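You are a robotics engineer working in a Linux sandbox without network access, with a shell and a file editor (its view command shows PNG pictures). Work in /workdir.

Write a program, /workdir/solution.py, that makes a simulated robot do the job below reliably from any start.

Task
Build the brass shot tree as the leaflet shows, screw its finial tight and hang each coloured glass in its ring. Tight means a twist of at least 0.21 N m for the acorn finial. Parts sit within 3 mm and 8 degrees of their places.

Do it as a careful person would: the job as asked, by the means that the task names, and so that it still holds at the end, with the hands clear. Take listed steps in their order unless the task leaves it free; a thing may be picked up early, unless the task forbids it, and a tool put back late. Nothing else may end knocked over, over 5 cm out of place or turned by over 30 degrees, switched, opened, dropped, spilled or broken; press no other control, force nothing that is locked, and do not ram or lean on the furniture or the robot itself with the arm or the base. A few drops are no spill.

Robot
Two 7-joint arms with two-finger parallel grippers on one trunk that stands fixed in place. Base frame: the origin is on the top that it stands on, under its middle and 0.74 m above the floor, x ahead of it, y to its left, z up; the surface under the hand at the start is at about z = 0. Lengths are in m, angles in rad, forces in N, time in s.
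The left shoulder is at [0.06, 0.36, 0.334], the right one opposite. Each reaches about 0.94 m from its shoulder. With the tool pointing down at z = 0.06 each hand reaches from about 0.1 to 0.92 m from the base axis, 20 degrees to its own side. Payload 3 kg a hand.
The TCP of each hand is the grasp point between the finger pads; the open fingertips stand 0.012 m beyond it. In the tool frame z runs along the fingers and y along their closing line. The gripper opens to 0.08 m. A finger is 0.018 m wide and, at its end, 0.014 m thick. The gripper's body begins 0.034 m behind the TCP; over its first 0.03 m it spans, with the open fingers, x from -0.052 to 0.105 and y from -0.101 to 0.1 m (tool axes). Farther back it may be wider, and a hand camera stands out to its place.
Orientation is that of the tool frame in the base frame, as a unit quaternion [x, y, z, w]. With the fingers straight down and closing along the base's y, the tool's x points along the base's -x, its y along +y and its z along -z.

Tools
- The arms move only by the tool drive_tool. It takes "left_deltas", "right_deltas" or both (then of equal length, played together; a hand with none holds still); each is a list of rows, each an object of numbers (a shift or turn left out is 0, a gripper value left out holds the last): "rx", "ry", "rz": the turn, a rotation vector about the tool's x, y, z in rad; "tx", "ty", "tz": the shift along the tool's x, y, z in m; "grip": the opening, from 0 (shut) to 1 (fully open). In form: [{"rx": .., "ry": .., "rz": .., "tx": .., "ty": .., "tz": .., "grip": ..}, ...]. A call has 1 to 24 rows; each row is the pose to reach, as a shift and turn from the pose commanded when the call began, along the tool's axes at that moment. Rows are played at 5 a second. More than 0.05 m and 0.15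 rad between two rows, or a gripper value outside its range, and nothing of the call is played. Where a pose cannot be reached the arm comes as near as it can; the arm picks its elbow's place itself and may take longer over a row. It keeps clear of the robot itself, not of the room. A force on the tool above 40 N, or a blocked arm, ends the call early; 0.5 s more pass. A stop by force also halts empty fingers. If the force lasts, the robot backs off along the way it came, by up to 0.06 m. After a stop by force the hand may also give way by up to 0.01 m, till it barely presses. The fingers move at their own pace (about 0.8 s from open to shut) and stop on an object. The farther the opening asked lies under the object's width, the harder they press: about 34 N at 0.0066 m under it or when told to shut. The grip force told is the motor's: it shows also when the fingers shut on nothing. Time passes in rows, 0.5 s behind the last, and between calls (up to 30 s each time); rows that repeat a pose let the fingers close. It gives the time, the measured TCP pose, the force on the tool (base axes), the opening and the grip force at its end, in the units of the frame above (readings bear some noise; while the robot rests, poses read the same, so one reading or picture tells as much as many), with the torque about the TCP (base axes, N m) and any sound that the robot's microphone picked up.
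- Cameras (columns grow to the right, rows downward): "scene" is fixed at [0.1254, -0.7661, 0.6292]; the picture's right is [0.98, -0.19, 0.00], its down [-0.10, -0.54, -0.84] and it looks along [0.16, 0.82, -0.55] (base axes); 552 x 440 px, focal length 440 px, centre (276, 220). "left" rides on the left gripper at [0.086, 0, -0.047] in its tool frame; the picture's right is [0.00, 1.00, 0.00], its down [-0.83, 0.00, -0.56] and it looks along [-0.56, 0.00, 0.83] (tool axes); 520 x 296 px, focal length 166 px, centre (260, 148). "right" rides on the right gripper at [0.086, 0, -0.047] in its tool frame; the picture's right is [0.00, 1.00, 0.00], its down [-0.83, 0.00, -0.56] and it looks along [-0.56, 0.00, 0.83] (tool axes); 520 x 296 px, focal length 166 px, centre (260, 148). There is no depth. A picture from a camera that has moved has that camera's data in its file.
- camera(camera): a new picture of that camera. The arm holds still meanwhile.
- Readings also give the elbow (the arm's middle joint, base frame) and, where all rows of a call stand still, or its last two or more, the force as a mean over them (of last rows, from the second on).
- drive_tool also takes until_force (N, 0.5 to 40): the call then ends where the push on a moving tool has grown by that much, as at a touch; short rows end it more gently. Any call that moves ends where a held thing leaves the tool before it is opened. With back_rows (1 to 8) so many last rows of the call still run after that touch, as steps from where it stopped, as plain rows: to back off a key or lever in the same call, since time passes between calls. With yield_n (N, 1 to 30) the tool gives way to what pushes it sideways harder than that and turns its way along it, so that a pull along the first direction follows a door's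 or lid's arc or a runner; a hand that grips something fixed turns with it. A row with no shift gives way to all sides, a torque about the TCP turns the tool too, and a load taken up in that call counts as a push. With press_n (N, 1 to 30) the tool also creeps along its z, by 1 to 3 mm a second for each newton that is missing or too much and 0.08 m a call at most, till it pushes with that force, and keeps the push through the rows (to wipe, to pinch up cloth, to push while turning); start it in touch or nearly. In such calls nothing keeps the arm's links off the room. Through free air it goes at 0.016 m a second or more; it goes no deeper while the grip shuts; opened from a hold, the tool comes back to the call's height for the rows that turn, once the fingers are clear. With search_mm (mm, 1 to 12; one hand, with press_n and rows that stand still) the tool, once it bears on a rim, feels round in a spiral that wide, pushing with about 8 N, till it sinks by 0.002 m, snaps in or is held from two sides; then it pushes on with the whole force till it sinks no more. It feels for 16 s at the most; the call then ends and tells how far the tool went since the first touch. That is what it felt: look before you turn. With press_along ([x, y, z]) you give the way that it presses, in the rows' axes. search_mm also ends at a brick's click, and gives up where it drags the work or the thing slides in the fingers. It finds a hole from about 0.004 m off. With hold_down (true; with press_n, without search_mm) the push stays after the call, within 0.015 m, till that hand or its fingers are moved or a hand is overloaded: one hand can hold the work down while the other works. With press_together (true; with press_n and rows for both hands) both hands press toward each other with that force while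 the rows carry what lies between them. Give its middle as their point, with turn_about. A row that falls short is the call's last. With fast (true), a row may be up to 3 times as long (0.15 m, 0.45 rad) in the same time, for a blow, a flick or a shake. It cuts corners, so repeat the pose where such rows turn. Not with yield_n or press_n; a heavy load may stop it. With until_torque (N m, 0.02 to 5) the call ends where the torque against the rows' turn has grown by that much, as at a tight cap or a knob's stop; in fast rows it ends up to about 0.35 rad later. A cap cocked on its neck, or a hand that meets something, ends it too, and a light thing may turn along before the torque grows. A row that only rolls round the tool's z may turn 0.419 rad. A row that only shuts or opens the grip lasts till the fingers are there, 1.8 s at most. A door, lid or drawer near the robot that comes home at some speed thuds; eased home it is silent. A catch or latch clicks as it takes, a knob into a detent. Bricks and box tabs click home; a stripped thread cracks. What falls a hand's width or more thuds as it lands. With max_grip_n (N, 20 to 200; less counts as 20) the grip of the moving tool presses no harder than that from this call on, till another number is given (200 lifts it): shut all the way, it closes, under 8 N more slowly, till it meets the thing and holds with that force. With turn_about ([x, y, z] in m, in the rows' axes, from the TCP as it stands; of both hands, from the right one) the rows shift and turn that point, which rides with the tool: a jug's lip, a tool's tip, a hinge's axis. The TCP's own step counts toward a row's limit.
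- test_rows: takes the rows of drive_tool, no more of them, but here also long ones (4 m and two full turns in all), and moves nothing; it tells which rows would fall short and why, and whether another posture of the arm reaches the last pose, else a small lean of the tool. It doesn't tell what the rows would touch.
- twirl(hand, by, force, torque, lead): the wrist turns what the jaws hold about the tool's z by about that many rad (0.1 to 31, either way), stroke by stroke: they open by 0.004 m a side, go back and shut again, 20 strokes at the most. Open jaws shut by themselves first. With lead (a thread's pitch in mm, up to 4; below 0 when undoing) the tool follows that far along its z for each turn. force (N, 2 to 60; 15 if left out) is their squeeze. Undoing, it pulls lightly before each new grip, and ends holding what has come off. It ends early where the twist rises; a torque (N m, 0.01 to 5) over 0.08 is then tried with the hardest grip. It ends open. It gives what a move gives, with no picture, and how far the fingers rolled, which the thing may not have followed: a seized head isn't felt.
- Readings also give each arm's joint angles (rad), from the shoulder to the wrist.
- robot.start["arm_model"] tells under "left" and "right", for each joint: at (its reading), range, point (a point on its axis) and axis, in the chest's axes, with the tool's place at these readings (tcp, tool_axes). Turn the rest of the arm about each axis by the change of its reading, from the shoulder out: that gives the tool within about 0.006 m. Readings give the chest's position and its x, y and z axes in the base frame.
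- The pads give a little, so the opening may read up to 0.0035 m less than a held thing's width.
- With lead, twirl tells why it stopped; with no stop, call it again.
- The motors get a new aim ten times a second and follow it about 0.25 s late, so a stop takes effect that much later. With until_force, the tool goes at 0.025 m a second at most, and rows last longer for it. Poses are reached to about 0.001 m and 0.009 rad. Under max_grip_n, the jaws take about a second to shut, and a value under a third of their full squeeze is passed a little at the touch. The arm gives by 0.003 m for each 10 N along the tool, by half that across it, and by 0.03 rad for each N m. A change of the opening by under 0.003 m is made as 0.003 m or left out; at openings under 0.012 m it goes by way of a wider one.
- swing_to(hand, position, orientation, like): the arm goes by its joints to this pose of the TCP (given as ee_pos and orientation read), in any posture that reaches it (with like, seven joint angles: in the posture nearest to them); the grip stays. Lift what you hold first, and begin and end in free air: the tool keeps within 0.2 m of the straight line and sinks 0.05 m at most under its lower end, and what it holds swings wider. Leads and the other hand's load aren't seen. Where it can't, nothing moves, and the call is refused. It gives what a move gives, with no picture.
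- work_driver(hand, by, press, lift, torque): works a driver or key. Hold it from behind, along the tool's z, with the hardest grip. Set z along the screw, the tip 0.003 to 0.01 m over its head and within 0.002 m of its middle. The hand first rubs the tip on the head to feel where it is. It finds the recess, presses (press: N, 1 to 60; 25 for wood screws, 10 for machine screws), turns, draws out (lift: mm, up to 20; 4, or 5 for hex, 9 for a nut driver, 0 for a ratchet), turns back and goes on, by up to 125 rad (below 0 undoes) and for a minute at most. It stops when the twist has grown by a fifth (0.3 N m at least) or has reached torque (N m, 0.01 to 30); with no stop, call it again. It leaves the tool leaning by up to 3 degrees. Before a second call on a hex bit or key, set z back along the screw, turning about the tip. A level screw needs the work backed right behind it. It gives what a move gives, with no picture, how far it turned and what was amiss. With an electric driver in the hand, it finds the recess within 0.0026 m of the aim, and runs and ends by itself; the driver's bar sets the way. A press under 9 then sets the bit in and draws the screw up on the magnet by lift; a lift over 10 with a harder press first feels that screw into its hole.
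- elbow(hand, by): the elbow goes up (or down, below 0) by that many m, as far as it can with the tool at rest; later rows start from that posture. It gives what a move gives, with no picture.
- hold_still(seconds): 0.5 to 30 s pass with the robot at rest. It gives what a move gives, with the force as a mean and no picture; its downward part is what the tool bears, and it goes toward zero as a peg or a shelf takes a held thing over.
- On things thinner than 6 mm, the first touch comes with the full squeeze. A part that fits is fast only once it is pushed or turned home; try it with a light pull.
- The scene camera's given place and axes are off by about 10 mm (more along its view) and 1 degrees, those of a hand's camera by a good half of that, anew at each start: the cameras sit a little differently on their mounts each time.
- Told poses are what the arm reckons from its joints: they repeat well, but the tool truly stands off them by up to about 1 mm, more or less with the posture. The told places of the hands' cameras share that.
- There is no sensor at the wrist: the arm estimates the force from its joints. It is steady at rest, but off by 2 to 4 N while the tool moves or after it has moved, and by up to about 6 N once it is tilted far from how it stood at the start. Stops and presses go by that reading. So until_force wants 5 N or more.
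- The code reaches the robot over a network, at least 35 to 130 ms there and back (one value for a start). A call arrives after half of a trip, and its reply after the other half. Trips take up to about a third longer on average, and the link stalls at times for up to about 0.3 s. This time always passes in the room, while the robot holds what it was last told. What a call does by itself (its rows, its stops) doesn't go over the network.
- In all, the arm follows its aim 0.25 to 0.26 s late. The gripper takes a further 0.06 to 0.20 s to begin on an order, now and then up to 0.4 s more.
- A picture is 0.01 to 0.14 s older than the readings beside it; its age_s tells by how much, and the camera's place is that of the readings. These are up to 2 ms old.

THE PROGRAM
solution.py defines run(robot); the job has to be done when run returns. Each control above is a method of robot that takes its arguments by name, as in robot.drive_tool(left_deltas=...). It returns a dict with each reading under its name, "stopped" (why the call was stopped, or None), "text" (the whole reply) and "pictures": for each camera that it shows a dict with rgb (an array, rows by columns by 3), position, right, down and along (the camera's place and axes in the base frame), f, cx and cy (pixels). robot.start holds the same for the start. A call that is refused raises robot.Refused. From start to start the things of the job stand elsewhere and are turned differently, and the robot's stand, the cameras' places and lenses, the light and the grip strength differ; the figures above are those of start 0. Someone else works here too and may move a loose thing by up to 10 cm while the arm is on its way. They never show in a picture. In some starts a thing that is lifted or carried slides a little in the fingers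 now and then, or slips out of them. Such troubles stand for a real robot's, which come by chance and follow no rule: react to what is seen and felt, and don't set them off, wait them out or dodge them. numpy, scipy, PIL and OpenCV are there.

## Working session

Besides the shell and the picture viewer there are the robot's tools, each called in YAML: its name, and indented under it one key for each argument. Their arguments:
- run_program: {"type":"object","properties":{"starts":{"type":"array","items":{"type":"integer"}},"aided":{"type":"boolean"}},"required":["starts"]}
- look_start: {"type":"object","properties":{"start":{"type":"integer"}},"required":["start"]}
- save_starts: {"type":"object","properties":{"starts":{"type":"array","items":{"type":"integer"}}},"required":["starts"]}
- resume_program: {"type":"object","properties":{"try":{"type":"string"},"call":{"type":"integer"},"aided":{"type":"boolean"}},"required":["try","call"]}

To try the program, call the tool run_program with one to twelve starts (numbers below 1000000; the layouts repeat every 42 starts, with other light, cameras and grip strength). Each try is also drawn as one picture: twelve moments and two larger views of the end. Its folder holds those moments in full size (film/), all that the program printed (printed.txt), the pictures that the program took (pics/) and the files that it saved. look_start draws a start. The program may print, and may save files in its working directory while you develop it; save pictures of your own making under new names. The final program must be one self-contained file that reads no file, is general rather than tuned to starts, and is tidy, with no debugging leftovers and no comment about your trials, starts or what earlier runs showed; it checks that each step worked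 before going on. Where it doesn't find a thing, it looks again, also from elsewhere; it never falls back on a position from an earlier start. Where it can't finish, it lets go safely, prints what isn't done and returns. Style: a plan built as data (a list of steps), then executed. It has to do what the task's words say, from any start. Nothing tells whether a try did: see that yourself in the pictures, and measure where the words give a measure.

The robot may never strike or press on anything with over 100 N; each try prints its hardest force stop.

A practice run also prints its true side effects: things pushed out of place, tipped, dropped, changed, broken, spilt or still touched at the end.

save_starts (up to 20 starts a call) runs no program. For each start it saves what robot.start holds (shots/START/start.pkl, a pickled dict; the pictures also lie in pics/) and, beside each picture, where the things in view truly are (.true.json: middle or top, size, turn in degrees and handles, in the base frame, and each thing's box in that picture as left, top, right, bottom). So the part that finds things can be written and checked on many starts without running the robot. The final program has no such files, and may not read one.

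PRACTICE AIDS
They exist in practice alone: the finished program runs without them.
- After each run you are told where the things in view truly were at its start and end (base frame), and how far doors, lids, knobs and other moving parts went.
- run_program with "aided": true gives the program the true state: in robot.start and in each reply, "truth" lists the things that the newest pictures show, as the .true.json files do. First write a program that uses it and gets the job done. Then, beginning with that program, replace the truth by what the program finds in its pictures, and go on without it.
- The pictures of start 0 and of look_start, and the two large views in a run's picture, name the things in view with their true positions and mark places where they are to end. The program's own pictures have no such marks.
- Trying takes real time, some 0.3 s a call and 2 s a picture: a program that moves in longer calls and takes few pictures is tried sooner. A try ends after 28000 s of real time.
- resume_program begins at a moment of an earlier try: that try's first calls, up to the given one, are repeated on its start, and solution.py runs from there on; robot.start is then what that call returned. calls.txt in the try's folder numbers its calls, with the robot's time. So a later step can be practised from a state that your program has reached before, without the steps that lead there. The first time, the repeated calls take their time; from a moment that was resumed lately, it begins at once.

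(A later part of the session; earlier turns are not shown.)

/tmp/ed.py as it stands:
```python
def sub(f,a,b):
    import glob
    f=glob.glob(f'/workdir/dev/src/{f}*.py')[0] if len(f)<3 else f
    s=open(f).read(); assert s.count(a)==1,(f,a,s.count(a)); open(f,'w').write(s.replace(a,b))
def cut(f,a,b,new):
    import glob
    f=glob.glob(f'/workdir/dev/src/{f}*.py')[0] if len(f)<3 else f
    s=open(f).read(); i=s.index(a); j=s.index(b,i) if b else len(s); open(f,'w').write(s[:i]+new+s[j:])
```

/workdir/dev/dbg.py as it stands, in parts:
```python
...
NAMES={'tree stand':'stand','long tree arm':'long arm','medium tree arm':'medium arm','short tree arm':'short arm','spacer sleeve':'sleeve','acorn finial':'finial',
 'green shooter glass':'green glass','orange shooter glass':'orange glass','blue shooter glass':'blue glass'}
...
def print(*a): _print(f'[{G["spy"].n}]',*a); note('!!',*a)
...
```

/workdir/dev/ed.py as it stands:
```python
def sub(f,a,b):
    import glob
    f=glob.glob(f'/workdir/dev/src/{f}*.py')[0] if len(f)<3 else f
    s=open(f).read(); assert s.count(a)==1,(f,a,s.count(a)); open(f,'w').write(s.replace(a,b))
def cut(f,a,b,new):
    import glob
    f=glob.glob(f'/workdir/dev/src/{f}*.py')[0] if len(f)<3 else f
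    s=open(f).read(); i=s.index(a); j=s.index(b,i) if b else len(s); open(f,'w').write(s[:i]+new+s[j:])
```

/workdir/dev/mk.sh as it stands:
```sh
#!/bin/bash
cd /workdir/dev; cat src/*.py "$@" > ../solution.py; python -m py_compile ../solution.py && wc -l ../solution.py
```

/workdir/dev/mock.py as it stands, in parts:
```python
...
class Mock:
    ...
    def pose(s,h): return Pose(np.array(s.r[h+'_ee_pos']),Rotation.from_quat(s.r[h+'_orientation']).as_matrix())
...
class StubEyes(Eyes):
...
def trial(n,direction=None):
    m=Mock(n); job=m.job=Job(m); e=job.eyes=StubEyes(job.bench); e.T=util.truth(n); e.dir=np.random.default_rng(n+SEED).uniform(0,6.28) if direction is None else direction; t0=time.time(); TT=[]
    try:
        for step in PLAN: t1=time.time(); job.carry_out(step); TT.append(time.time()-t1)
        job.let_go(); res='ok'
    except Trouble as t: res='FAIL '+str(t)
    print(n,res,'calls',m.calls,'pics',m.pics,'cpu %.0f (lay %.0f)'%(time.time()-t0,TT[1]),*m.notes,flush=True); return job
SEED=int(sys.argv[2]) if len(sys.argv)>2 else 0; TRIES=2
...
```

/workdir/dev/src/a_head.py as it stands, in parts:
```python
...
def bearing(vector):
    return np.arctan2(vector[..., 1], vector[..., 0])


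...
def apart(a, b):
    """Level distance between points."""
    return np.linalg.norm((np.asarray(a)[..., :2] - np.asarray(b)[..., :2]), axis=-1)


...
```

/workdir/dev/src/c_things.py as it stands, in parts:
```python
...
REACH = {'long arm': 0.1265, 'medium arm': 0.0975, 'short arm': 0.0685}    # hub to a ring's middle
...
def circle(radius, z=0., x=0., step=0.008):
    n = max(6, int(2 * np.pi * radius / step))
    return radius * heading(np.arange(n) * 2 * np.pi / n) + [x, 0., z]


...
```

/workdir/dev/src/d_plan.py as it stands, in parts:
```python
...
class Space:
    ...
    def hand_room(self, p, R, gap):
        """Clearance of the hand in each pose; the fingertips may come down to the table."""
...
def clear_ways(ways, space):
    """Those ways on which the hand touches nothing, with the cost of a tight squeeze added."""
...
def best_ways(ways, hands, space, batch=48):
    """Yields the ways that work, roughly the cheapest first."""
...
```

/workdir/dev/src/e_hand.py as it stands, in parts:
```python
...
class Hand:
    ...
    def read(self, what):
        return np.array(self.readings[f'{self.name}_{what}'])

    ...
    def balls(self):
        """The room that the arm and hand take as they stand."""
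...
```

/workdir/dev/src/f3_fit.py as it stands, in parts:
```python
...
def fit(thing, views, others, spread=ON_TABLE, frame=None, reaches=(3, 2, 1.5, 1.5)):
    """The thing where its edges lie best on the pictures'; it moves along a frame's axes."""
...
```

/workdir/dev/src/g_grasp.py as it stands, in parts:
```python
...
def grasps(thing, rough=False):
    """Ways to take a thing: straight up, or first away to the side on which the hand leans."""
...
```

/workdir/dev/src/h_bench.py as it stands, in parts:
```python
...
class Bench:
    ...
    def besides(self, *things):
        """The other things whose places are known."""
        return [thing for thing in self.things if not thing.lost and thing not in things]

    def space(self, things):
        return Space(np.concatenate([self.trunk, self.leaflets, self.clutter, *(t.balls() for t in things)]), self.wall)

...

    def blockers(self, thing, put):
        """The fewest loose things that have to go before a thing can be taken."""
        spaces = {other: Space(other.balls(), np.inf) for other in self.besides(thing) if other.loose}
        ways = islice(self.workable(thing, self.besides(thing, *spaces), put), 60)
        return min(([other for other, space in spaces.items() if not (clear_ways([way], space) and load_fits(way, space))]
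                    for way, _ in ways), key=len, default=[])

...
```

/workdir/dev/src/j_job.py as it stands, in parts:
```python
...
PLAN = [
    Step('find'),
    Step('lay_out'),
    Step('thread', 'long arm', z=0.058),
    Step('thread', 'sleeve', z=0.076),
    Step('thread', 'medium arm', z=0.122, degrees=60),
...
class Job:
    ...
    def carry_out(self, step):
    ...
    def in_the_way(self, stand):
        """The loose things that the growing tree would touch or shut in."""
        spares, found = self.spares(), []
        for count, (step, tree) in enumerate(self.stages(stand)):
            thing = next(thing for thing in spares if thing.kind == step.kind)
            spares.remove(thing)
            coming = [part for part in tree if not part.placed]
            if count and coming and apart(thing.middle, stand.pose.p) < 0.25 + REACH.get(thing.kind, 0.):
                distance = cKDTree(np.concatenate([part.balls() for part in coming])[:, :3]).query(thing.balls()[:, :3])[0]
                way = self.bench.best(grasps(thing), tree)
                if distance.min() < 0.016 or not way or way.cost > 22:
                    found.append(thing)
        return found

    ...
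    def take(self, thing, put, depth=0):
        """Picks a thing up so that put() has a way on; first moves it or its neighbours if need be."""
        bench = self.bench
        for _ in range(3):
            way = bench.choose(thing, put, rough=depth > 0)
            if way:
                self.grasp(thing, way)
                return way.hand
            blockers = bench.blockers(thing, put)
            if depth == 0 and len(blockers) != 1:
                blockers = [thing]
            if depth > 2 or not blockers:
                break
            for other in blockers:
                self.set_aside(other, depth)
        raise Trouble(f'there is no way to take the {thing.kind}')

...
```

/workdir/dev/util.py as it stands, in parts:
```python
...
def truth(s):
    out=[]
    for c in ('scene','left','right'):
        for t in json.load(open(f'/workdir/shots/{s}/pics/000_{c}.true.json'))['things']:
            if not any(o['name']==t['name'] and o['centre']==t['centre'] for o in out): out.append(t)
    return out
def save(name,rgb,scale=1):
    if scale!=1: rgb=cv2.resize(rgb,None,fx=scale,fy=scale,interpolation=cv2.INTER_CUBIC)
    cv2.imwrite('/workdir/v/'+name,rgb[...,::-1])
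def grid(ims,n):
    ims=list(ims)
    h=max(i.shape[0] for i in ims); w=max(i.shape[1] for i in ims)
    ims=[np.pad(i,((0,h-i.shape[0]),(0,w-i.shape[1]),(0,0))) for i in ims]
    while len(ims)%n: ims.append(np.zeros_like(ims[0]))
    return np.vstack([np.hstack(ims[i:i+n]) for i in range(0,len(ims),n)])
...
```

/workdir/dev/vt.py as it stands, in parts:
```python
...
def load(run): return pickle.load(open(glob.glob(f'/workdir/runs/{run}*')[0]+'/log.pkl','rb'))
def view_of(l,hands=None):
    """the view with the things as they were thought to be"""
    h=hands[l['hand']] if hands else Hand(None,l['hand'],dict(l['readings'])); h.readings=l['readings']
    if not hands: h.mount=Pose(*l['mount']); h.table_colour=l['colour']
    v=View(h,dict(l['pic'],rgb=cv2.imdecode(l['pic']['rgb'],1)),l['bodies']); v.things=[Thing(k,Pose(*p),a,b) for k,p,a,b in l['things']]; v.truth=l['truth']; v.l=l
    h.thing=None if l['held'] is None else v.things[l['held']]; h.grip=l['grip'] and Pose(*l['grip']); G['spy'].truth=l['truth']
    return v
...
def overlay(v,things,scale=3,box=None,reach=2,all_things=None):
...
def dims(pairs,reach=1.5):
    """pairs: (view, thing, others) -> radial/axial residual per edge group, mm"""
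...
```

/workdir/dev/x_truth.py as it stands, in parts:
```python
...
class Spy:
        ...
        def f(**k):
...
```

```bash
cd /workdir/dev; cat lay.py | head -40; cat x_truth.py; cat util.py; cat > /tmp/t1.py <<'EOF'
import sys; sys.argv=['x']; sys.path.insert(0,'/workdir/dev')
__name__='m'
exec(open('/workdir/dev/mock.py').read())
import util
def plan_pic(b,size=520):
    im=np.full((size,size,3),235,np.uint8); f=next(t for t in b.things if t.kind=='finial'); c=f.middle
    def px(p): return (int(size/2-(p[1]-c[1])*size/0.7),int(size/2-(p[0]-c[0])*size/0.7))
    for B,col in [(b.trunk[b.trunk[:,2]<0.3],(150,150,150)),(b.leaflets,(180,180,255)),(b.clutter,(255,150,150))]+[(t.balls(),(200,0,0) if t is f else (0,120,0) if t.placed else (0,0,0)) for t in b.things]:
        for p in B: cv2.circle(im,px(p),max(1,int(p[3]*size/0.7)),col,1)
    for p in b.spots: cv2.circle(im,px(p),0,(0,0,255),1)
    return im
ims=[]
for n in (10,31):
    job=trial(n); b=job.bench; f=next(t for t in b.things if t.kind=='finial')
    print(f.middle,np.degrees(bearing(f.pose.R[:,2])))
    W=grasps(f,True); sp=b.space(b.besides(f)); C=clear_ways(W,sp); print(len(W),len(C),len(list(best_ways(W,b.hands,sp))))
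    ims.append(plan_pic(b))
util.save(np.hstack(ims)) if 0 else cv2.imwrite('/workdir/v/a.png',np.hstack(ims)[...,::-1])
EOF
OMP_NUM_THREADS=1 python /tmp/t1.py
```

```text
from util import *
def draw(s):
    im=np.full((260,400,3),255,np.uint8); k=300
    P=lambda x,y:(int(230-y*k),int(230-x*k))
    for y in (.36,-.36): cv2.circle(im,P(.06,y),int(.09*k),(150,150,150),1)
    cv2.circle(im,P(0,0),3,(0,0,0),-1)
    for t in truth(s):
        x,y,_=t['centre']; n=t['name']; a=np.radians(t['yaw'])
        col={'gre':(0,160,0),'ora':(255,120,0),'blu':(0,0,255),'spa':(0,0,0),'aco':(200,0,200),'tre':(90,90,90)}.get(n[:3],(180,140,0) if 'arm' in n else (255,0,0))
        if 'arm' in n or 'leaflet' in n:
            b=cv2.boxPoints(((x,y),(t['size'][0],t['size'][1]),t['yaw']))
            cv2.polylines(im,[np.array([P(*p) for p in b])],True,col,1)
        else:
            cv2.circle(im,P(x,y),int(t['size'][0]/2*k),col,-1 if n[:3]!='tre' else 1)
            if n[:3] in('tre','aco'): cv2.line(im,P(x,y),P(x+.06*np.cos(a),y+.06*np.sin(a)),col,1)
    cv2.putText(im,str(s),(5,20),0,0.7,(255,0,0),2); cv2.rectangle(im,(0,0),(399,259),(0,0,0),1)
    return im
if __name__=='__main__':
    save('lay0.png',grid([draw(s) for s in range(24)],4)); save('lay1.png',grid([draw(s) for s in range(24,44)],4))
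    print([ [t['yaw'] for t in truth(s) if t['name']=='tree stand'][0] for s in range(44)])

import pickle, time
NAMES={'tree stand':'stand','long tree arm':'long arm','medium tree arm':'medium arm','short tree arm':'short arm','spacer sleeve':'sleeve','acorn finial':'finial',
 'green shooter glass':'green glass','orange shooter glass':'orange glass','blue shooter glass':'blue glass'}
def from_truth(t,direction=0.):
    th=Thing(NAMES[t['name']],Pose(np.zeros(3)))
    if t['tilt']>45: th.pose=lying(th,t['centre'],direction)
    else: th.pose=standing(t['centre'],rad(t['yaw']),t['centre'][2]-t['size'][2]/2)
    return th
LOG=[]
class Spy:
    """logs every call"""
    def __init__(s,robot,start=None):
        s.r=robot; s.Refused=robot.Refused; s.start=dict(start or {}); s.start.update(robot.start); s.state=dict(s.start); s.n=0; s.tag=''; s.quiet=False
    def __getattr__(s,name):
        def f(**k):
            rep=getattr(s.r,name)(**k); s.n+=1; s.state.update(rep)
            if name=='camera':
                LOG.append((s.tag,k['camera'],{a:b for a,b in s.state.items() if a not in('text',)})); s.state['pictures']=None
                if not s.quiet: print(f'    [{s.n}] pic {len(LOG)-1} {k["camera"]} {s.tag}')
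            else:
                h=k.get('hand') or ('left' if 'left_deltas' in k else 'right')
                ex=[l for l in rep['text'].split('\n') if not l.startswith(('left_','right_','chest','clock','left joints','right joints'))]
                if name!='test_rows':
                    if not s.quiet or ex: print(f'    [{s.n}] {name[:5]} {h} {rep[h+"_ee_pos"]} F{rep[h+"_contact_force"]} g{rep[h+"_finger_gap"]} t{rep["clock"]}',*[e[:230] for e in ex])
                elif 'short' in rep['text']: print(f'    [{s.n}] test',rep['text'][:200])
            return rep
        return f
def dump(): pickle.dump(LOG,open('log.pkl','wb'))
def tr(spy,name): return [(t['centre'],t['yaw'],t['tilt']) for t in spy.state['truth'] if name in t['name']]
def desc(w):
    R=w.goal.R; return f"{w.hand.name} p{np.round(w.goal.p,3)} yaw {np.degrees(bearing(R[:,1]))-90:.0f} tilt {np.degrees(np.arctan2(-R[2,0],-R[2,2])):.0f} cost {w.cost:.1f} out {len(w.out)} q{np.round(w.posture,1)}"

def leaflet_balls(pose, width=0.42):
    """A leaflet leans back from its lower edge, along which its frame's y lies."""
    across, up = np.meshgrid(np.linspace(0.018 - width / 2, width / 2 - 0.018, 16), np.linspace(0, 0.29, 12))
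    face = np.stack([0.5 * up + 0.017, across, 0.866 * up - 0.01], -1).reshape(-1, 3)
    return padded(pose.carry(face), 0.023)


import pickle, json, numpy as np, cv2
def load(s): return pickle.load(open(f'/workdir/shots/{s}/start.pkl','rb'))
def truth(s):
    out=[]
    for c in ('scene','left','right'):
        for t in json.load(open(f'/workdir/shots/{s}/pics/000_{c}.true.json'))['things']:
            if not any(o['name']==t['name'] and o['centre']==t['centre'] for o in out): out.append(t)
    return out
def save(name,rgb,scale=1):
    if scale!=1: rgb=cv2.resize(rgb,None,fx=scale,fy=scale,interpolation=cv2.INTER_CUBIC)
    cv2.imwrite('/workdir/v/'+name,rgb[...,::-1])
def grid(ims,n):
    ims=list(ims)
    h=max(i.shape[0] for i in ims); w=max(i.shape[1] for i in ims)
    ims=[np.pad(i,((0,h-i.shape[0]),(0,w-i.shape[1]),(0,0))) for i in ims]
    while len(ims)%n: ims.append(np.zeros_like(ims[0]))
    return np.vstack([np.hstack(ims[i:i+n]) for i in range(0,len(ims),n)])
from scipy.spatial.transform import Rotation as Rot
def camof(p,x=None):
    R=np.column_stack([p['right'],p['down'],p['along']]); U,_,V=np.linalg.svd(R); R=U@V; C=np.array(p['position'])
    if x is not None: x=np.array(x); C=C+R@x[:3]; R=R@Rot.from_rotvec(x[3:6]).as_matrix()
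    return C,R
def proj(p,X,x=None):
    C,R=camof(p,x); q=(np.asarray(X)-C)@R
    return np.stack([p['cx']+p['f']*q[...,0]/q[...,2],p['cy']+p['f']*q[...,1]/q[...,2]],-1)
def rect(p,O,ex,ey,w,h,res,x=None,gridmm=5,gain=1.0):
    u=np.arange(w[0],w[1],res); v=np.arange(h[1],h[0],-res)
    X=np.array(O)+u[None,:,None]*np.array(ex)+v[:,None,None]*np.array(ey)
    q=(proj(p,X,x)-0.5).astype(np.float32)
    im=cv2.remap(p['rgb'],q[...,0],q[...,1],cv2.INTER_CUBIC); im=np.clip(im*gain,0,255).astype(np.uint8)
    if gridmm:
        ov=im.copy()
        for g in range(int(np.ceil(w[0]*1e3/gridmm)),int(w[1]*1e3/gridmm)+1):
            c=int(round((g*gridmm/1e3-w[0])/res)); cv2.line(ov,(c,0),(c,im.shape[0]),(0,255,255),1); cv2.putText(im,str(g*gridmm),(c-8,im.shape[0]-4),0,0.35,(255,255,255),1)
        for g in range(int(np.ceil(h[0]*1e3/gridmm)),int(h[1]*1e3/gridmm)+1):
            c=int(round((h[1]-g*gridmm/1e3)/res)); cv2.line(ov,(0,c),(im.shape[1],c),(0,255,255),1); cv2.putText(im,str(g*gridmm),(2,c+3),0,0.35,(255,255,255),1)
        im=cv2.addWeighted(im,0.75,ov,0.25,0)
    return im
def side(p,O,w,h,res,x=None,**k):
    C,R=camof(p,x); d=np.array(O)-C; d[2]=0; d/=np.linalg.norm(d)
    return rect(p,O,[d[1],-d[0],0],[0,0,1],w,h,res,x,**k)
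set_on the finial: there is no way to take the finial
set_on the finial: there is no way to take the finial
10 FAIL could not set_on the finial calls 123 pics 39 cpu 22 (lay 10) (no green glass) R:lon L:sle-11 R:med-12 L:sle+12 R:sho-24
[ 0.279      -0.337       0.01266065] -16.013859298482032
268 0 0
set_on the finial: there is no way to take the finial
set_on the finial: there is no way to take the finial
31 FAIL could not set_on the finial calls 113 pics 39 cpu 27 (lay 11) R:lon-12 R:sle-24 L:med-11 L:sle-62 L:sho-12
[0.095      0.063      0.01266065] -35.02298113297469
268 0 0
```

View /workdir/v/a.png

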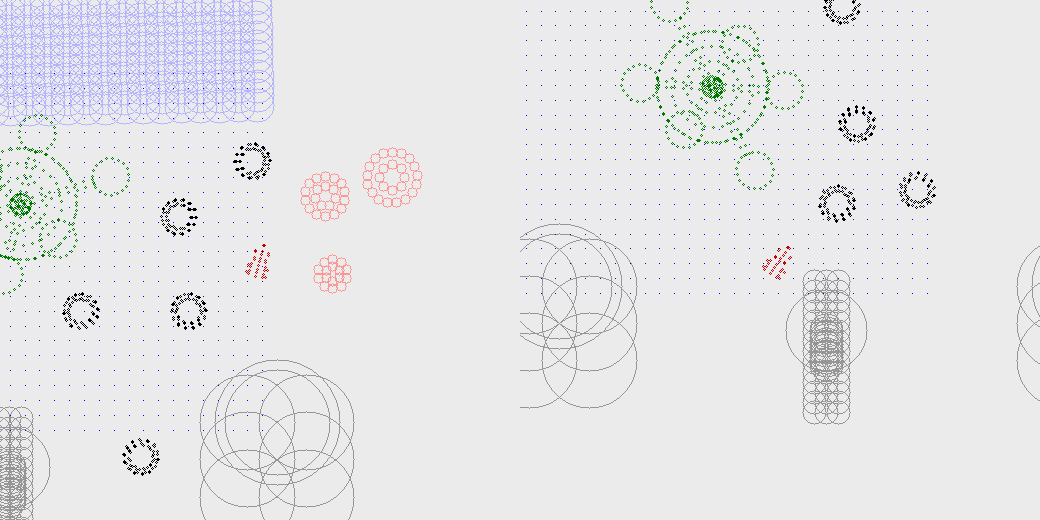

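```bash
cd /workdir/dev; cat > /tmp/t2.py <<'EOF'
import sys; sys.argv=['x']; sys.path.insert(0,'/workdir/dev')
__name__='m'
exec(open('/workdir/dev/mock.py').read())
np.set_printoptions(precision=3,suppress=True,linewidth=170)
for n in (10,31):
    m=Mock(n); job=m.job=Job(m); e=job.eyes=StubEyes(job.bench); e.T=util.truth(n); e.dir=np.random.default_rng(n+SEED).uniform(0,6.28); job.carry_out(PLAN[0])
    b=job.bench; f=next(t for t in b.things if t.kind=='finial')
    W=[w for w in grasps(f,True) if not w.out]
    for name,th in (('all',[t for t in b.besides(f) if t.shape=='glass']),('none',[])):
        sp=b.space(th); r=np.array([sp.hand_room(w.goal.p[None],w.goal.R[None],w.gap)[0] for w in W]); k=np.argsort(-r)[:5]
        print(n,name,r[k],[(np.degrees(W[i].note).round(),W[i].gap,W[i].goal.p[2].round(3)) for i in k], len(clear_ways(W,sp)),len(list(best_ways(W,b.hands,sp))))
    print([(t['name'],t['centre'],t['size']) for t in e.T if t['name'] not in NAMES and apart(t['centre'],f.middle)<0.2])
    print([(t.kind,(t.middle-f.middle).round(3)) for t in b.besides(f) if apart(t.middle,f.middle)<0.2])
EOF
OMP_NUM_THREADS=1 python /tmp/t2.py
```

```text
10 all [0.004 0.004 0.004 0.003 0.001] [(array([  0., 285.]), np.float64(0.062), np.float64(0.014)), (array([ 12., 285.]), np.float64(0.062), np.float64(0.016)), (array([ 24., 285.]), np.float64(0.062), np.float64(0.017)), (array([  0., 300.]), np.float64(0.062), np.float64(0.014)), (array([ 24., 300.]), np.float64(0.062), np.float64(0.017))] 0 0
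10 none [0.022 0.022 0.018 0.015 0.015] [(array([ 12., 300.]), np.float64(0.062), np.float64(0.016)), (array([ 12., 285.]), np.float64(0.062), np.float64(0.016)), (array([  0., 285.]), np.float64(0.062), np.float64(0.014)), (array([ 12., 315.]), np.float64(0.06), np.float64(0.016)), (array([ 24., 285.]), np.float64(0.062), np.float64(0.017))] 0 0
[('red dasher bottle', [0.365, -0.425, 0.05], [0.038, 0.038, 0.1]), ('mist pump', [0.26, -0.435, 0.057], [0.024, 0.024, 0.102])]
[('sleeve', array([0.028, 0.175, 0.01 ])), ('sleeve', array([0.057, 0.005, 0.01 ])), ('orange glass', array([0.133, 0.01 , 0.016])), ('blue glass', array([-0.069,  0.096,  0.016])), ('blue glass', array([0.058, 0.109, 0.016]))]
31 all [ 0.007  0.002 -0.001 -0.001 -0.001] [(array([ 24., 285.]), np.float64(0.062), np.float64(0.017)), (array([ 24., 300.]), np.float64(0.062), np.float64(0.017)), (array([-24.,  45.]), np.float64(0.06), np.float64(0.017)), (array([ 24., 240.]), np.float64(0.062), np.float64(0.017)), (array([ 24., 225.]), np.float64(0.06), np.float64(0.017))] 1 1
31 none [0.008 0.007 0.007 0.006 0.005] [(array([ 24., 270.]), np.float64(0.062), np.float64(0.017)), (array([-24.,  45.]), np.float64(0.06), np.float64(0.017)), (array([ 24., 285.]), np.float64(0.062), np.float64(0.017)), (array([ 24., 225.]), np.float64(0.06), np.float64(0.017)), (array([ 24., 255.]), np.float64(0.062), np.float64(0.017))] 3 3
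[]
[('blue glass', array([ 0.076, -0.077,  0.016]))]
```

```bash
cd /workdir/dev; cat > /tmp/p2.py <<'EOF'
from ed import *
sub('h',"def blockers(self, thing, put):","def blockers(self, thing, put, rough):")
sub('h',"self.besides(thing, *spaces), put), 60)","self.besides(thing, *spaces), put, rough), 60)")
sub('j',"bench.blockers(thing, put)","bench.blockers(thing, put, rough=depth > 0)")
sub('j',"""            if depth == 0 and len(blockers) != 1:
                blockers = [thing]
""","""            if depth == 0 and not 0 < len(blockers) < 3:
                blockers = [thing]
""")
sub('j',"apart(thing.middle, stand.pose.p) < 0.25 + REACH.get(thing.kind, 0.):","apart(thing.middle, stand.pose.p) < 0.25 + REACH.get(thing.kind, 0.15 * (not thing.upright)):")
EOF
python /tmp/p2.py; ./mk.sh dbg.py; export OMP_NUM_THREADS=1; (python mock.py "[10]" > /tmp/m1.txt 2>&1 &  python mock.py "[31]" > /tmp/m2.txt 2>&1; wait); cat /tmp/m1.txt /tmp/m2.txt
```

```text
1920 ../solution.py
thread the long arm: there is no way to take the finial
thread the long arm: there is no way to take the finial
10 FAIL could not thread the long arm calls 176 pics 54 cpu 60 (lay 11) (no green glass) R:sle-24 L:sle+12 L:ora-24 L:blu+12 L:blu L:blu+12 L:blu+12 L:blu+12 L:blu+12 L:blu+12
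31 ok calls 261 pics 84 cpu 48 (lay 12) R:fin+24 R:lon-12 R:sle-24 L:med-11 L:sle-62 L:sho-12 L:fin-24 L:gre+12 R:gre R:ora L:ora-24 L:blu R:blu
```

run_program:
  starts: [0]
  aided: true

```text
start 0: the program ran to its end; ended at 667 s after 366 calls; force stops 0; side effects: tr finial is still touched; picture: runs/032_start0/film.png
truly, at the start (base frame, m): tree stand middle [0.285, 0.044, 0.108], turned -88.0 degrees; long tree arm middle [0.319, 0.171, 0.009], turned 4.0 degrees; spacer sleeve middle [0.227, -0.261, 0.023], turned -113.0 degrees; green shooter glass middle [0.371, -0.264, 0.029], turned 120.0 degrees; green shooter glass middle [0.419, -0.045, 0.029], turned 44.0 degrees; medium tree arm middle [0.342, 0.261, 0.009], turned -4.0 degrees; spacer sleeve middle [0.131, -0.1, 0.023], turned 7.0 degrees; orange shooter glass middle [0.194, -0.185, 0.029], turned 144.0 degrees; orange shooter glass middle [0.294, -0.09, 0.029], turned 90.0 degrees; short tree arm middle [0.318, 0.366, 0.009], turned -11.0 degrees; blue shooter glass middle [0.367, -0.181, 0.029], turned 99.0 degrees; blue shooter glass middle [0.444, 0.042, 0.029], turned -43.0 degrees; acorn finial middle [0.291, -0.274, 0.012], turned -30.0 degrees; shot tree leaflet middle [0.618, -0.205, 0.133], turned -90.0 degrees; red dasher bottle middle [0.415, -0.375, 0.05], turned -90.0 degrees; small rye bottle middle [0.44, -0.465, 0.07], turned -90.0 degrees
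truly, at the end (base frame, m): tree stand middle [0.285, 0.044, 0.108], turned -88.0 degrees; long tree arm middle [0.285, 0.044, 0.067], turned 27.0 degrees; spacer sleeve middle [0.285, 0.044, 0.163], turned -176.0 degrees; green shooter glass middle [0.381, 0.28, 0.029], turned -151.0 degrees; green shooter glass middle [0.419, -0.045, 0.029], turned 44.0 degrees; medium tree arm middle [0.285, 0.044, 0.131], turned -86.0 degrees; spacer sleeve middle [0.285, 0.044, 0.099], turned 15.0 degrees; orange shooter glass middle [0.561, 0.141, 0.029], turned -156.0 degrees; orange shooter glass middle [0.294, -0.09, 0.029], turned 90.0 degrees; short tree arm middle [0.285, 0.044, 0.195], turned -33.0 degrees; blue shooter glass middle [0.367, -0.181, 0.029], turned 99.0 degrees; blue shooter glass middle [0.444, 0.042, 0.029], turned -43.0 degrees; acorn finial middle [0.263, 0.743, 0.415], turned -64.0 degrees; absinthe glass middle [0.37, 0.695, 0.053], turned -90.0 degrees; copper stirring spoon middle [0.187, -0.727, 0.021], turned -90.0 degrees; absinthe glass middle [0.37, 0.595, 0.053], turned -90.0 degrees
[48] aside finial
[48] aside green glass
[71] aside orange glass
[119] pick_out finial True like 0.63 from (542.7 269.8 12.7) to (535.4 281.6 12.7) lying ERR (0.4 -0.4 0.7) tilt 102/103
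[252] aside green glass
[293] set_on the finial: the finial sat badly in the fingers
[306] set_on the finial: the stand is not where it was
[328] set_on the finial: the finial met something on its way down
[334] set_on the finial: the finial met something on its way down
[340] set_on the finial: the finial met something on its way down
[346] set_on the finial: the finial met something on its way down
[352] set_on the finial: the finial met something on its way down
[352] Stopped: could not set_on the finial. Not done: set_on the finial, tighten the finial, hang the green glass, hang the green glass, hang the orange glass, hang the orange glass, hang the blue glass, hang the blue glass, inspect the parts.
[358] letting go: the finial met something on its way down
[364] letting go: the finial met something on its way down
```

```bash
cd /workdir/runs/032_start0; grep -n "GRASP\|STEP" log.txt; sed -n '/\[9[0-9]\]/,/\[122\]/p' log.txt | cut -c1-200 | head -70
```

```text
1:STEP find the parts call 0 cpu 1
63:STEP lay_out the parts call 47 cpu 19
65:STEP thread the long arm call 48 cpu 31
68:  GRASP green glass left (372.2 -263.7 49.0) yaw -105 tilt 0 cost 1.1 out 0
99:  GRASP orange glass left (194.6 -185.1 49.0) yaw -120 tilt 0 cost 0.9 out 0
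125:  GRASP finial left (291.3 -274.2 17.1) yaw 44 tilt -24 cost 9.1 out 0
162:  GRASP long arm right (319.4 170.8 16.6) yaw 34 tilt -12 cost 1.9 out 0
199:STEP thread the sleeve call 145 cpu 54
201:  GRASP sleeve left (131.5 -100.7 43.0) yaw -90 tilt 0 cost 1.1 out 0
234:STEP thread the medium arm call 170 cpu 59
236:  GRASP medium arm right (341.4 260.3 15.0) yaw -214 tilt 0 cost 1.2 out 0
270:STEP thread the sleeve call 196 cpu 62
272:  GRASP sleeve left (227.7 -261.9 43.0) yaw -120 tilt 24 cost 3.4 out 0
309:STEP thread the short arm call 225 cpu 66
311:  GRASP short arm right (318.2 365.8 20.1) yaw -235 tilt 12 cost 4.6 out 0
345:STEP set_on the finial call 251 cpu 72
348:  GRASP green glass left (497.0 399.9 49.0) yaw 15 tilt -12 cost 0.9 out 0
376:  GRASP finial left (544.9 287.6 16.1) yaw 32 tilt 12 cost 3.8 out 0
404:  GRASP finial left (385.0 424.7 16.6) yaw 31 tilt -18 cost 1.2 out 0
    [90] drive l [0.5597, 0.142, 0.3506] F[0.1, 0.6, -0.9] g0.0662 t186.8 
  GRASP finial left (291.3 -274.2 17.1) yaw 44 tilt -24 cost 9.1 out 0
    [91] swing l [0.4742, -0.0884, 0.3506] F[0.3, 1.6, 0.6] g0.0662 t190.6 
    [92] swing l [0.2918, -0.2743, 0.3499] F[0.7, 2.0, -0.4] g0.0662 t193.0 
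    [93] drive l [0.2915, -0.2745, 0.3502] F[0.3, 0.9, -0.8] g0.0623 t194.0 
    [94] drive l [0.2911, -0.2729, 0.0874] F[0.0, 1.1, 0.5] g0.0623 t196.2 
    [95] pic 22 left
  confirm finial True like 0.59 shift (-2.8 -0.7 0.0) ERR (-2.5 -0.8 0.7) tilt 102/103
  neighbours ora 0.00:-1.00 blu 0.24:0.39 sle 0.91:0.90
    [96] drive l [0.2878, -0.2749, 0.0158] F[-0.9, 0.4, 1.1] g0.0623 t200.2 6.0
    [97] pic 23 left
  confirm finial True like 0.58 shift (0.9 -0.0 0.0) ERR (-1.6 -0.9 0.7) tilt 102/103
    [98] drive l [0.29, -0.275, 0.0175] F[-1.2, -0.4, 0.6] g0.0623 t201.2 
    [99] drive l [0.2887, -0.2748, 0.0172] F[-0.7, 1.1, 0.9] g0.0623 t202.0 
    [100] drive l [0.2889, -0.2749, 0.0172] F[-0.6, 0.9, 0.8] g0.043 t203.7 
    [101] drive l [0.2889, -0.2744, 0.0366] F[0.8, 1.5, -2.2] g0.043 t204.9 
    [102] drive l [0.2893, -0.2735, 0.3503] F[-0.4, 0.9, -1.5] g0.043 t207.3 
    [103] swing l [0.4876, -0.0292, 0.3388] F[-0.4, -0.2, -1.5] g0.0413 t210.2 
    [104] swing l [0.5448, 0.271, 0.3495] F[0.2, 1.8, -0.3] g0.0412 t212.8 
    [105] pic 24 left
  grip finial True sup 0.34/79 slide (-5.0 1.3 1.5) [-0.9  4.  -1.7] ERR (-0.6 0.8 0.5) tilt 104/92
  neighbours gre 0.74:0.92 ora 0.88:0.72
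    [106] drive l [0.5424, 0.2752, 0.046] F[0.3, 2.4, -0.9] g0.0412 t215.6 
    [107] drive l [0.5422, 0.2742, 0.0224] F[-0.4, 2.0, 2.3] g0.0412 t218.9 6.0 stopped in row 13 (left hand): the force on the tool changed by as much as was asked; the commanded pose now lies on the
    [108] drive l [0.5423, 0.2752, 0.0222] F[-0.7, 2.4, 1.9] g0.0412 t220.7 7.0 stopped in row 2 (left hand): the force on the tool changed by as much as was asked; the commanded pose now lies on the 
    [109] drive l [0.5423, 0.2752, 0.0222] F[0.0, 2.3, 1.3] g0.0622 t221.7 
    [110] drive l [0.5418, 0.2736, 0.0907] F[-0.7, 2.2, 0.2] g0.0622 t222.8 
    [111] pic 25 left
  confirm finial False like 0.17 shift (0.0 0.0 0.0) ERR (7.7 -12.2 0.7) tilt 102/103
    [112] drive l [0.5416, 0.2734, 0.3499] F[-0.7, 3.8, 0.4] g0.0622 t225.2 
    [113] swing l [0.4462, 0.1198, 0.3501] F[-0.8, 2.2, -0.3] g0.0622 t227.3 
    [114] drive l [0.4459, 0.1184, 0.35] F[-0.5, 2.3, 0.1] g0.08 t229.2 
    [115] pic 26 left
    [116] swing l [0.6101, 0.1965, 0.35] F[-0.9, 1.2, -0.6] g0.08 t231.9 
    [117] pic 27 left
    [118] swing l [0.5487, 0.3413, 0.3504] F[0.6, 1.0, 1.1] g0.08 t234.8 
    [119] pic 28 left
!! pick_out finial True like 0.63 from (542.7 269.8 12.7) to (535.4 281.6 12.7) lying ERR (0.4 -0.4 0.7) tilt 102/103
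  GRASP long arm right (319.4 170.8 16.6) yaw 34 tilt -12 cost 1.9 out 0
    [120] swing l [0.2591, 0.7401, 0.4038] F[0.6, 0.9, 1.1] g0.08 t239.4 
    [121] swing r [0.5706, -0.3533, 0.3992] F[0.8, -0.1, 0.4] g0.08 t242.4 
    [122] swing r [0.3204, 0.1706, 0.3499] F[0.9, -0.5, 0.5] g0.08 t245.4 
```

```bash
cd /workdir/runs/032_start0; sed -n '/\[274\]/,/\[334\]/p' log.txt | cut -c1-220
```

```text
    [274] swing l [0.5444, 0.2877, 0.3502] F[-1.3, 1.0, -0.4] g0.0661 t501.9 
    [275] drive l [0.5445, 0.2876, 0.3497] F[-1.5, 1.2, 0.3] g0.0461 t503.2 
    [276] drive l [0.5459, 0.2876, 0.0857] F[-1.5, 0.9, 0.7] g0.0461 t505.4 
    [277] pic 59 left
  confirm finial True like 0.74 shift (-1.1 0.1 0.0) ERR (-0.6 -0.3 0.7) tilt 102/103
  neighbours gre 0.00:-1.00 ora 0.35:0.50
    [278] drive l [0.5434, 0.2882, 0.0171] F[0.2, 2.3, 0.3] g0.0461 t509.1 6.0
    [279] pic 60 left
  confirm finial True like 0.72 shift (-0.4 -0.1 0.0) ERR (-1.1 -0.4 0.7) tilt 102/103
    [280] drive l [0.5432, 0.2871, 0.0157] F[0.9, 2.5, 0.2] g0.0461 t510.1 
    [281] drive l [0.5441, 0.288, 0.0157] F[-1.1, 0.9, 0.3] g0.0461 t510.9 
    [282] drive l [0.5437, 0.2881, 0.0157] F[0.1, 1.6, -0.3] g0.0268 t512.0 
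    [283] drive l [0.5434, 0.2879, 0.0357] F[0.0, 0.7, -1.7] g0.0268 t513.0 
    [284] drive l [0.5448, 0.2865, 0.3506] F[0.4, 1.7, -2.9] g0.0266 t515.4 
    [285] swing l [0.469, 0.3795, 0.3575] F[-0.2, 1.4, -1.0] g0.0266 t519.2 
    [286] swing l [0.3869, 0.424, 0.3495] F[1.2, 0.5, -1.7] g0.0266 t522.6 
    [287] pic 61 left
  grip finial True sup 0.70/49 slide (-0.5 0.6 1.4) [-0.   0.2 -0.4] ERR (1.7 0.6 1.2) tilt 102/105
  neighbours gre 0.92:0.77
    [288] drive l [0.3871, 0.425, 0.0424] F[0.3, 1.2, -0.7] g0.0266 t525.3 
    [289] drive l [0.3871, 0.4253, 0.0171] F[0.6, 0.6, -0.2] g0.0266 t528.6 6.0
    [290] drive l [0.387, 0.4253, 0.0171] F[0.2, 0.9, 0.7] g0.0457 t529.8 
    [291] drive l [0.3864, 0.4253, 0.0868] F[-0.2, 0.6, -0.9] g0.0457 t530.8 
    [292] pic 62 left
  confirm finial True like 0.73 shift (-2.4 -0.2 0.0) ERR (-0.4 -0.5 0.7) tilt 102/103
    [293] drive l [0.3863, 0.4257, 0.3499] F[0.4, 1.9, -1.4] g0.0457 t533.3 
!! set_on the finial: the finial sat badly in the fingers
  GRASP finial left (385.0 424.7 16.6) yaw 31 tilt -18 cost 1.2 out 0
    [294] swing l [0.3854, 0.4246, 0.3512] F[-0.6, 1.1, -0.2] g0.0457 t539.0 
    [295] swing l [0.3845, 0.425, 0.35] F[0.6, 0.7, 0.6] g0.0457 t542.0 
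    [296] drive l [0.3845, 0.425, 0.3501] F[0.6, 0.7, 0.5] g0.0457 t542.8 
    [297] drive l [0.385, 0.4252, 0.0865] F[0.4, 1.6, 0.0] g0.0457 t545.1 
    [298] pic 63 left
  confirm finial True like 0.81 shift (-0.9 0.5 0.0) ERR (-1.3 -0.0 0.7) tilt 102/103
  neighbours gre 0.95:0.67
    [299] drive l [0.3847, 0.4253, 0.0166] F[0.1, 1.4, 0.9] g0.0457 t548.7 6.0
    [300] pic 64 left
  confirm finial True like 0.66 shift (0.8 0.2 0.0) ERR (-0.5 0.2 0.7) tilt 102/103
    [301] drive l [0.3847, 0.4252, 0.0168] F[0.1, 1.4, 1.1] g0.027 t550.6 
    [302] drive l [0.3849, 0.4248, 0.0364] F[-0.4, 1.3, -2.3] g0.027 t551.7 
    [303] drive l [0.3833, 0.4248, 0.3509] F[0.8, 1.6, -2.0] g0.027 t554.1 
    [304] swing l [0.3603, 0.2194, 0.3219] F[0.6, 1.8, -0.7] g0.027 t556.9 
    [305] swing l [0.2869, 0.0441, 0.3498] F[-0.5, 1.2, 0.8] g0.027 t559.6 
    [306] pic 65 left
!! set_on the finial: the stand is not where it was
    [307] swing l [0.4277, 0.3808, 0.3304] F[0.8, -0.1, -0.2] g0.027 t562.3 
    [308] swing l [0.2597, 0.7405, 0.404] F[0.6, 0.8, -1.0] g0.0268 t564.6 
    [309] swing r [0.4873, -0.4738, 0.3854] F[2.1, -0.9, 0.7] g0.0458 t566.7 
    [310] swing r [0.4414, -0.1138, 0.3678] F[1.2, -0.7, 0.2] g0.0458 t568.8 
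    [311] swing r [0.1325, 0.0979, 0.3498] F[1.3, -1.1, -0.9] g0.0458 t571.0 
    [312] drive r [0.1328, 0.0978, 0.3497] F[1.2, -1.2, -0.8] g0.0799 t572.2 
    [313] pic 66 right
    [314] swing r [0.2047, 0.0482, 0.3462] F[0.6, -0.2, 1.2] g0.0799 t574.6 
    [315] swing r [0.2314, 0.0026, 0.3497] F[1.3, -1.0, -0.7] g0.0799 t576.8 
    [316] pic 67 right
    [317] swing r [0.35, 0.013, 0.35] F[-0.5, -2.5, 0.3] g0.0799 t579.2 
    [318] pic 68 right
    [319] swing r [0.3076, 0.1408, 0.3498] F[1.4, -0.6, -1.3] g0.0799 t581.5 
    [320] pic 69 right
    [321] swing r [0.5552, -0.3576, 0.3887] F[0.3, -0.6, 1.0] g0.0799 t584.9 
    [322] swing r [0.2611, -0.7402, 0.4042] F[0.5, -0.4, 0.5] g0.0799 t587.8 
    [323] swing l [0.4538, 0.4544, 0.3789] F[-0.3, 1.5, -2.3] g0.0268 t590.4 
    [324] swing l [0.3676, 0.1362, 0.3503] F[0.6, 2.8, -1.2] g0.0268 t592.2 
    [325] pic 70 left
  grip finial True sup 0.65/56 slide (-1.5 0.1 1.4) [-0.   4.2 -0. ] ERR (0.3 -0.4 -0.3) tilt 106/107
  neighbours gre 0.92:0.66 gre 0.83:0.81 blu 0.88:0.70
    [326] drive l [0.3682, 0.1353, 0.051] F[-5.1, 5.8, 24.2] g0.0271 t595.1 
    [327] drive l [0.3681, 0.1358, 0.0509] F[-0.6, 5.2, 7.4] g0.0271 t596.4 6.0 stopped in row 3 (left hand): the force on the tool changed by as much as was asked; the commanded pose now lies on the row's line, as far a
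    [328] drive l [0.368, 0.136, 0.0512] F[-0.8, 4.1, 3.9] g0.0271 t597.6 7.0 stopped in row 3 (left hand): the force on the tool changed by as much as was asked; the commanded pose now lies on the row's line, as far alo
!! set_on the finial: the finial met something on its way down
    [329] drive l [0.367, 0.1352, 0.3487] F[-0.2, 2.0, -1.2] g0.0271 t600.8 
    [330] swing l [0.367, 0.1357, 0.3501] F[-1.1, 1.9, -1.3] g0.0271 t602.0 
    [331] pic 71 left
  grip finial False sup 0.11/58 slide (-0.0 0.0 -0.0) [0. 0. 0.] ERR (4.1 -2.2 -15.5) tilt 102/45
  neighbours gre 0.92:0.74 gre 0.82:0.79 blu 0.88:0.69
    [332] drive l [0.3662, 0.1372, 0.042] F[-1.0, 2.2, -0.2] g0.0271 t605.0 
    [333] drive l [0.367, 0.1367, 0.0302] F[-1.0, 2.3, 1.0] g0.0271 t607.4 6.0 stopped in row 9 (left hand): the force on the tool changed by as much as was asked; the commanded pose now lies on the row's line, as far al
    [334] drive l [0.3668, 0.1369, 0.0299] F[0.5, 1.9, -0.1] g0.0271 t608.7 7.0 stopped in row 3 (left hand): the force on the tool changed by as much as was asked; the commanded pose now lies on the row's line, as far a
```

```bash
cd /workdir/dev; cat > /tmp/t3.py <<'EOF'
exec(open('/workdir/dev/vt.py').read())
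L=load('032')['log']; ims=[]
for i in (65,70):
    v=view_of(L[i]); ims.append(overlay(v,[t for t in v.things if t.placed or t is v.hand.thing],2))
    print(i,[(t['name'],t['centre']) for t in v.truth if 'finial' in t['name'] or 'stand' in t['name']], v.tool.p, v.tool.R[:,2], v.camera.p)
cv2.imwrite('/workdir/v/a.png',np.vstack(ims)[...,::-1])
EOF
python /tmp/t3.py
```

```text
65 [('tree stand', [0.285, 0.044, 0.108]), ('acorn finial', [0.285, 0.043, 0.363])] [0.287 0.044 0.35 ] [-0.841 -0.53  -0.104] [0.332 0.073 0.267]
70 [('tree stand', [0.285, 0.044, 0.108]), ('acorn finial', [0.378, 0.131, 0.344])] [0.368 0.136 0.35 ] [-0.275  0.151 -0.949] [0.305 0.169 0.421]
```

View /workdir/v/a.png

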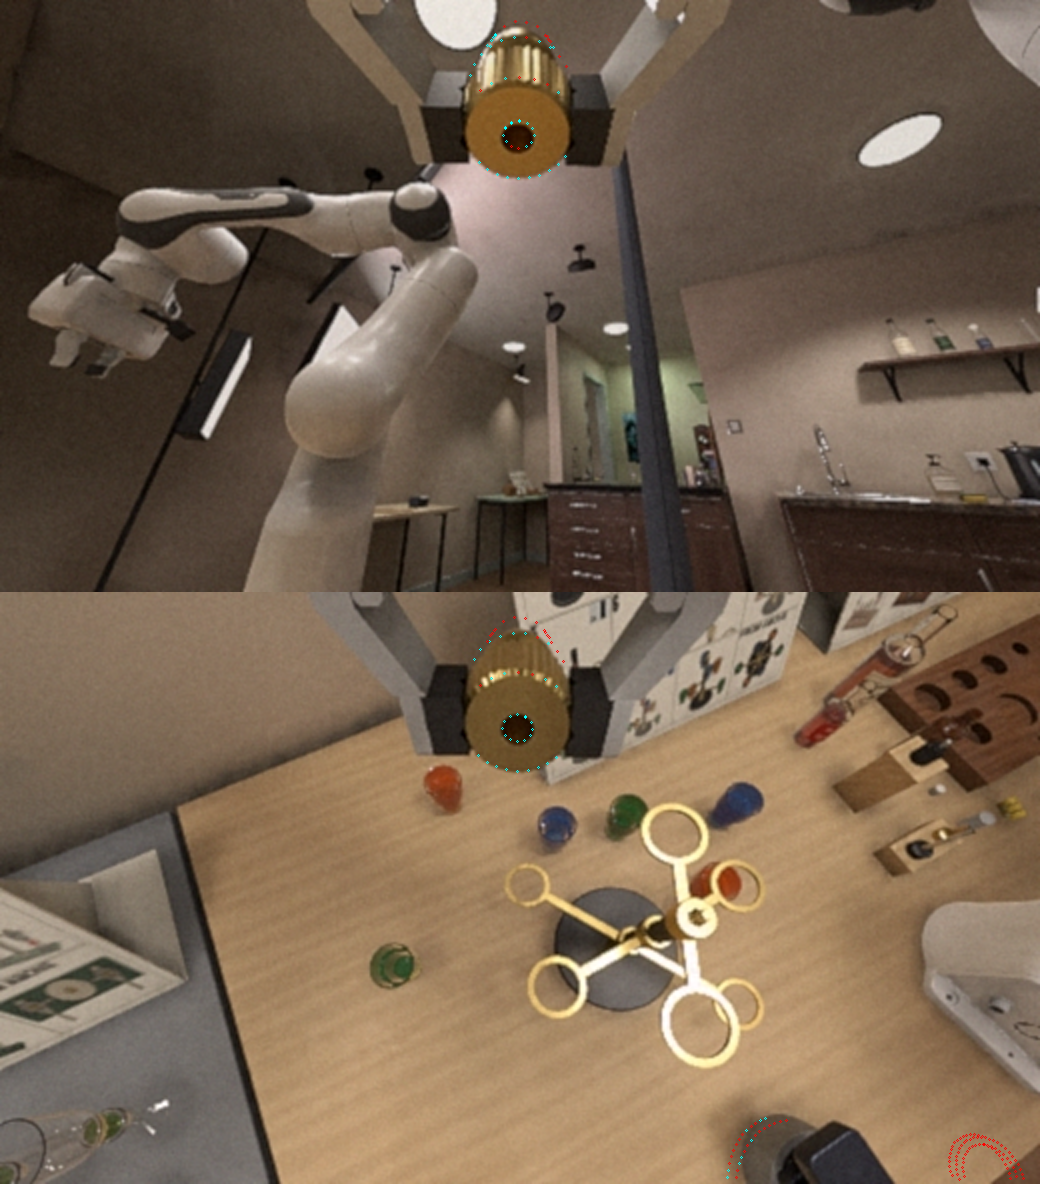

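```bash
cd /workdir/dev; cat > /tmp/t3.py <<'EOF'
exec(open('/workdir/dev/vt.py').read())
L=load('032')['log']; ims=[]; pairs=[]
for i in (22,23,59,60,63,64,62,28):
    v=view_of(L[i]); f=next(t for t in v.things if t.kind=='finial')
    if i==28: f=view_of(L[29]).things[-1]
    o=[t for t in v.things if t.kind!='finial']; f=fit(f,[v],o,reaches=(5,3,2,1.5,1.5)); pairs.append((v,f,o))
    d=np.linalg.norm(v.camera.p-f.middle); r=int(166*0.028/d); im=overlay(v,[f],8,box=(f.middle,r),all_things=o+[f]); ims.append(cv2.resize(im,(300,300),interpolation=cv2.INTER_AREA))
cv2.imwrite('/workdir/v/a.png',grid(ims,4)[...,::-1]); dims(pairs,2)
EOF
python /tmp/t3.py
```

```text
(3.8, -0.0) 60 h0.9 0.21 -0.18 | (13.8, 0.0) 177 h0.8 -0.19 0.38 | (3.8, 0.1) 28 h0.9 -0.13 0.26 | (13.8, 1.3) 16 h0.8 0.17 -0.00 | (13.8, 4.0) 16 h1.0 0.35 -0.00 | (13.8, 6.7) 16 h1.0 0.37 -0.00 | (13.9, 9.3) 16 h1.0 0.26 -0.00 | (13.9, 12.0) 16 h1.0 0.22 -0.00 | (13.9, 14.7) 16 h1.0 0.11 -0.00 | (13.9, 16.0) 130 h0.7 -0.11 -0.26 | (8.6, 20.3) 10 h0.2 -0.35 0.17 | (9.9, 22.7) 10 h0.8 0.19 -0.10 | (10.5, 24.0) 16 h0.7 0.20 -0.07 | (10.6, 25.0) 14 h1.0 0.32 -0.04 | (10.9, 27.0) 14 h0.9 0.46 -0.06 | (11.0, 28.0) 16 h0.9 0.10 0.11 | (10.8, 29.0) 14 h1.0 0.05 0.01 | (10.3, 31.0) 12 h1.0 -0.01 -0.00 | (9.8, 33.0) 13 h1.0 -0.11 -0.03 | (9.5, 34.0) 16 h0.9 -0.27 0.06 | (8.9, 34.8) 14 h1.0 0.08 0.05 | (7.7, 36.5) 12 h1.0 0.06 0.04 | (6.6, 38.2) 14 h1.0 -0.11 -0.08 | (6.0, 39.0) 27 h1.0 -0.21 -0.47 | 
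```

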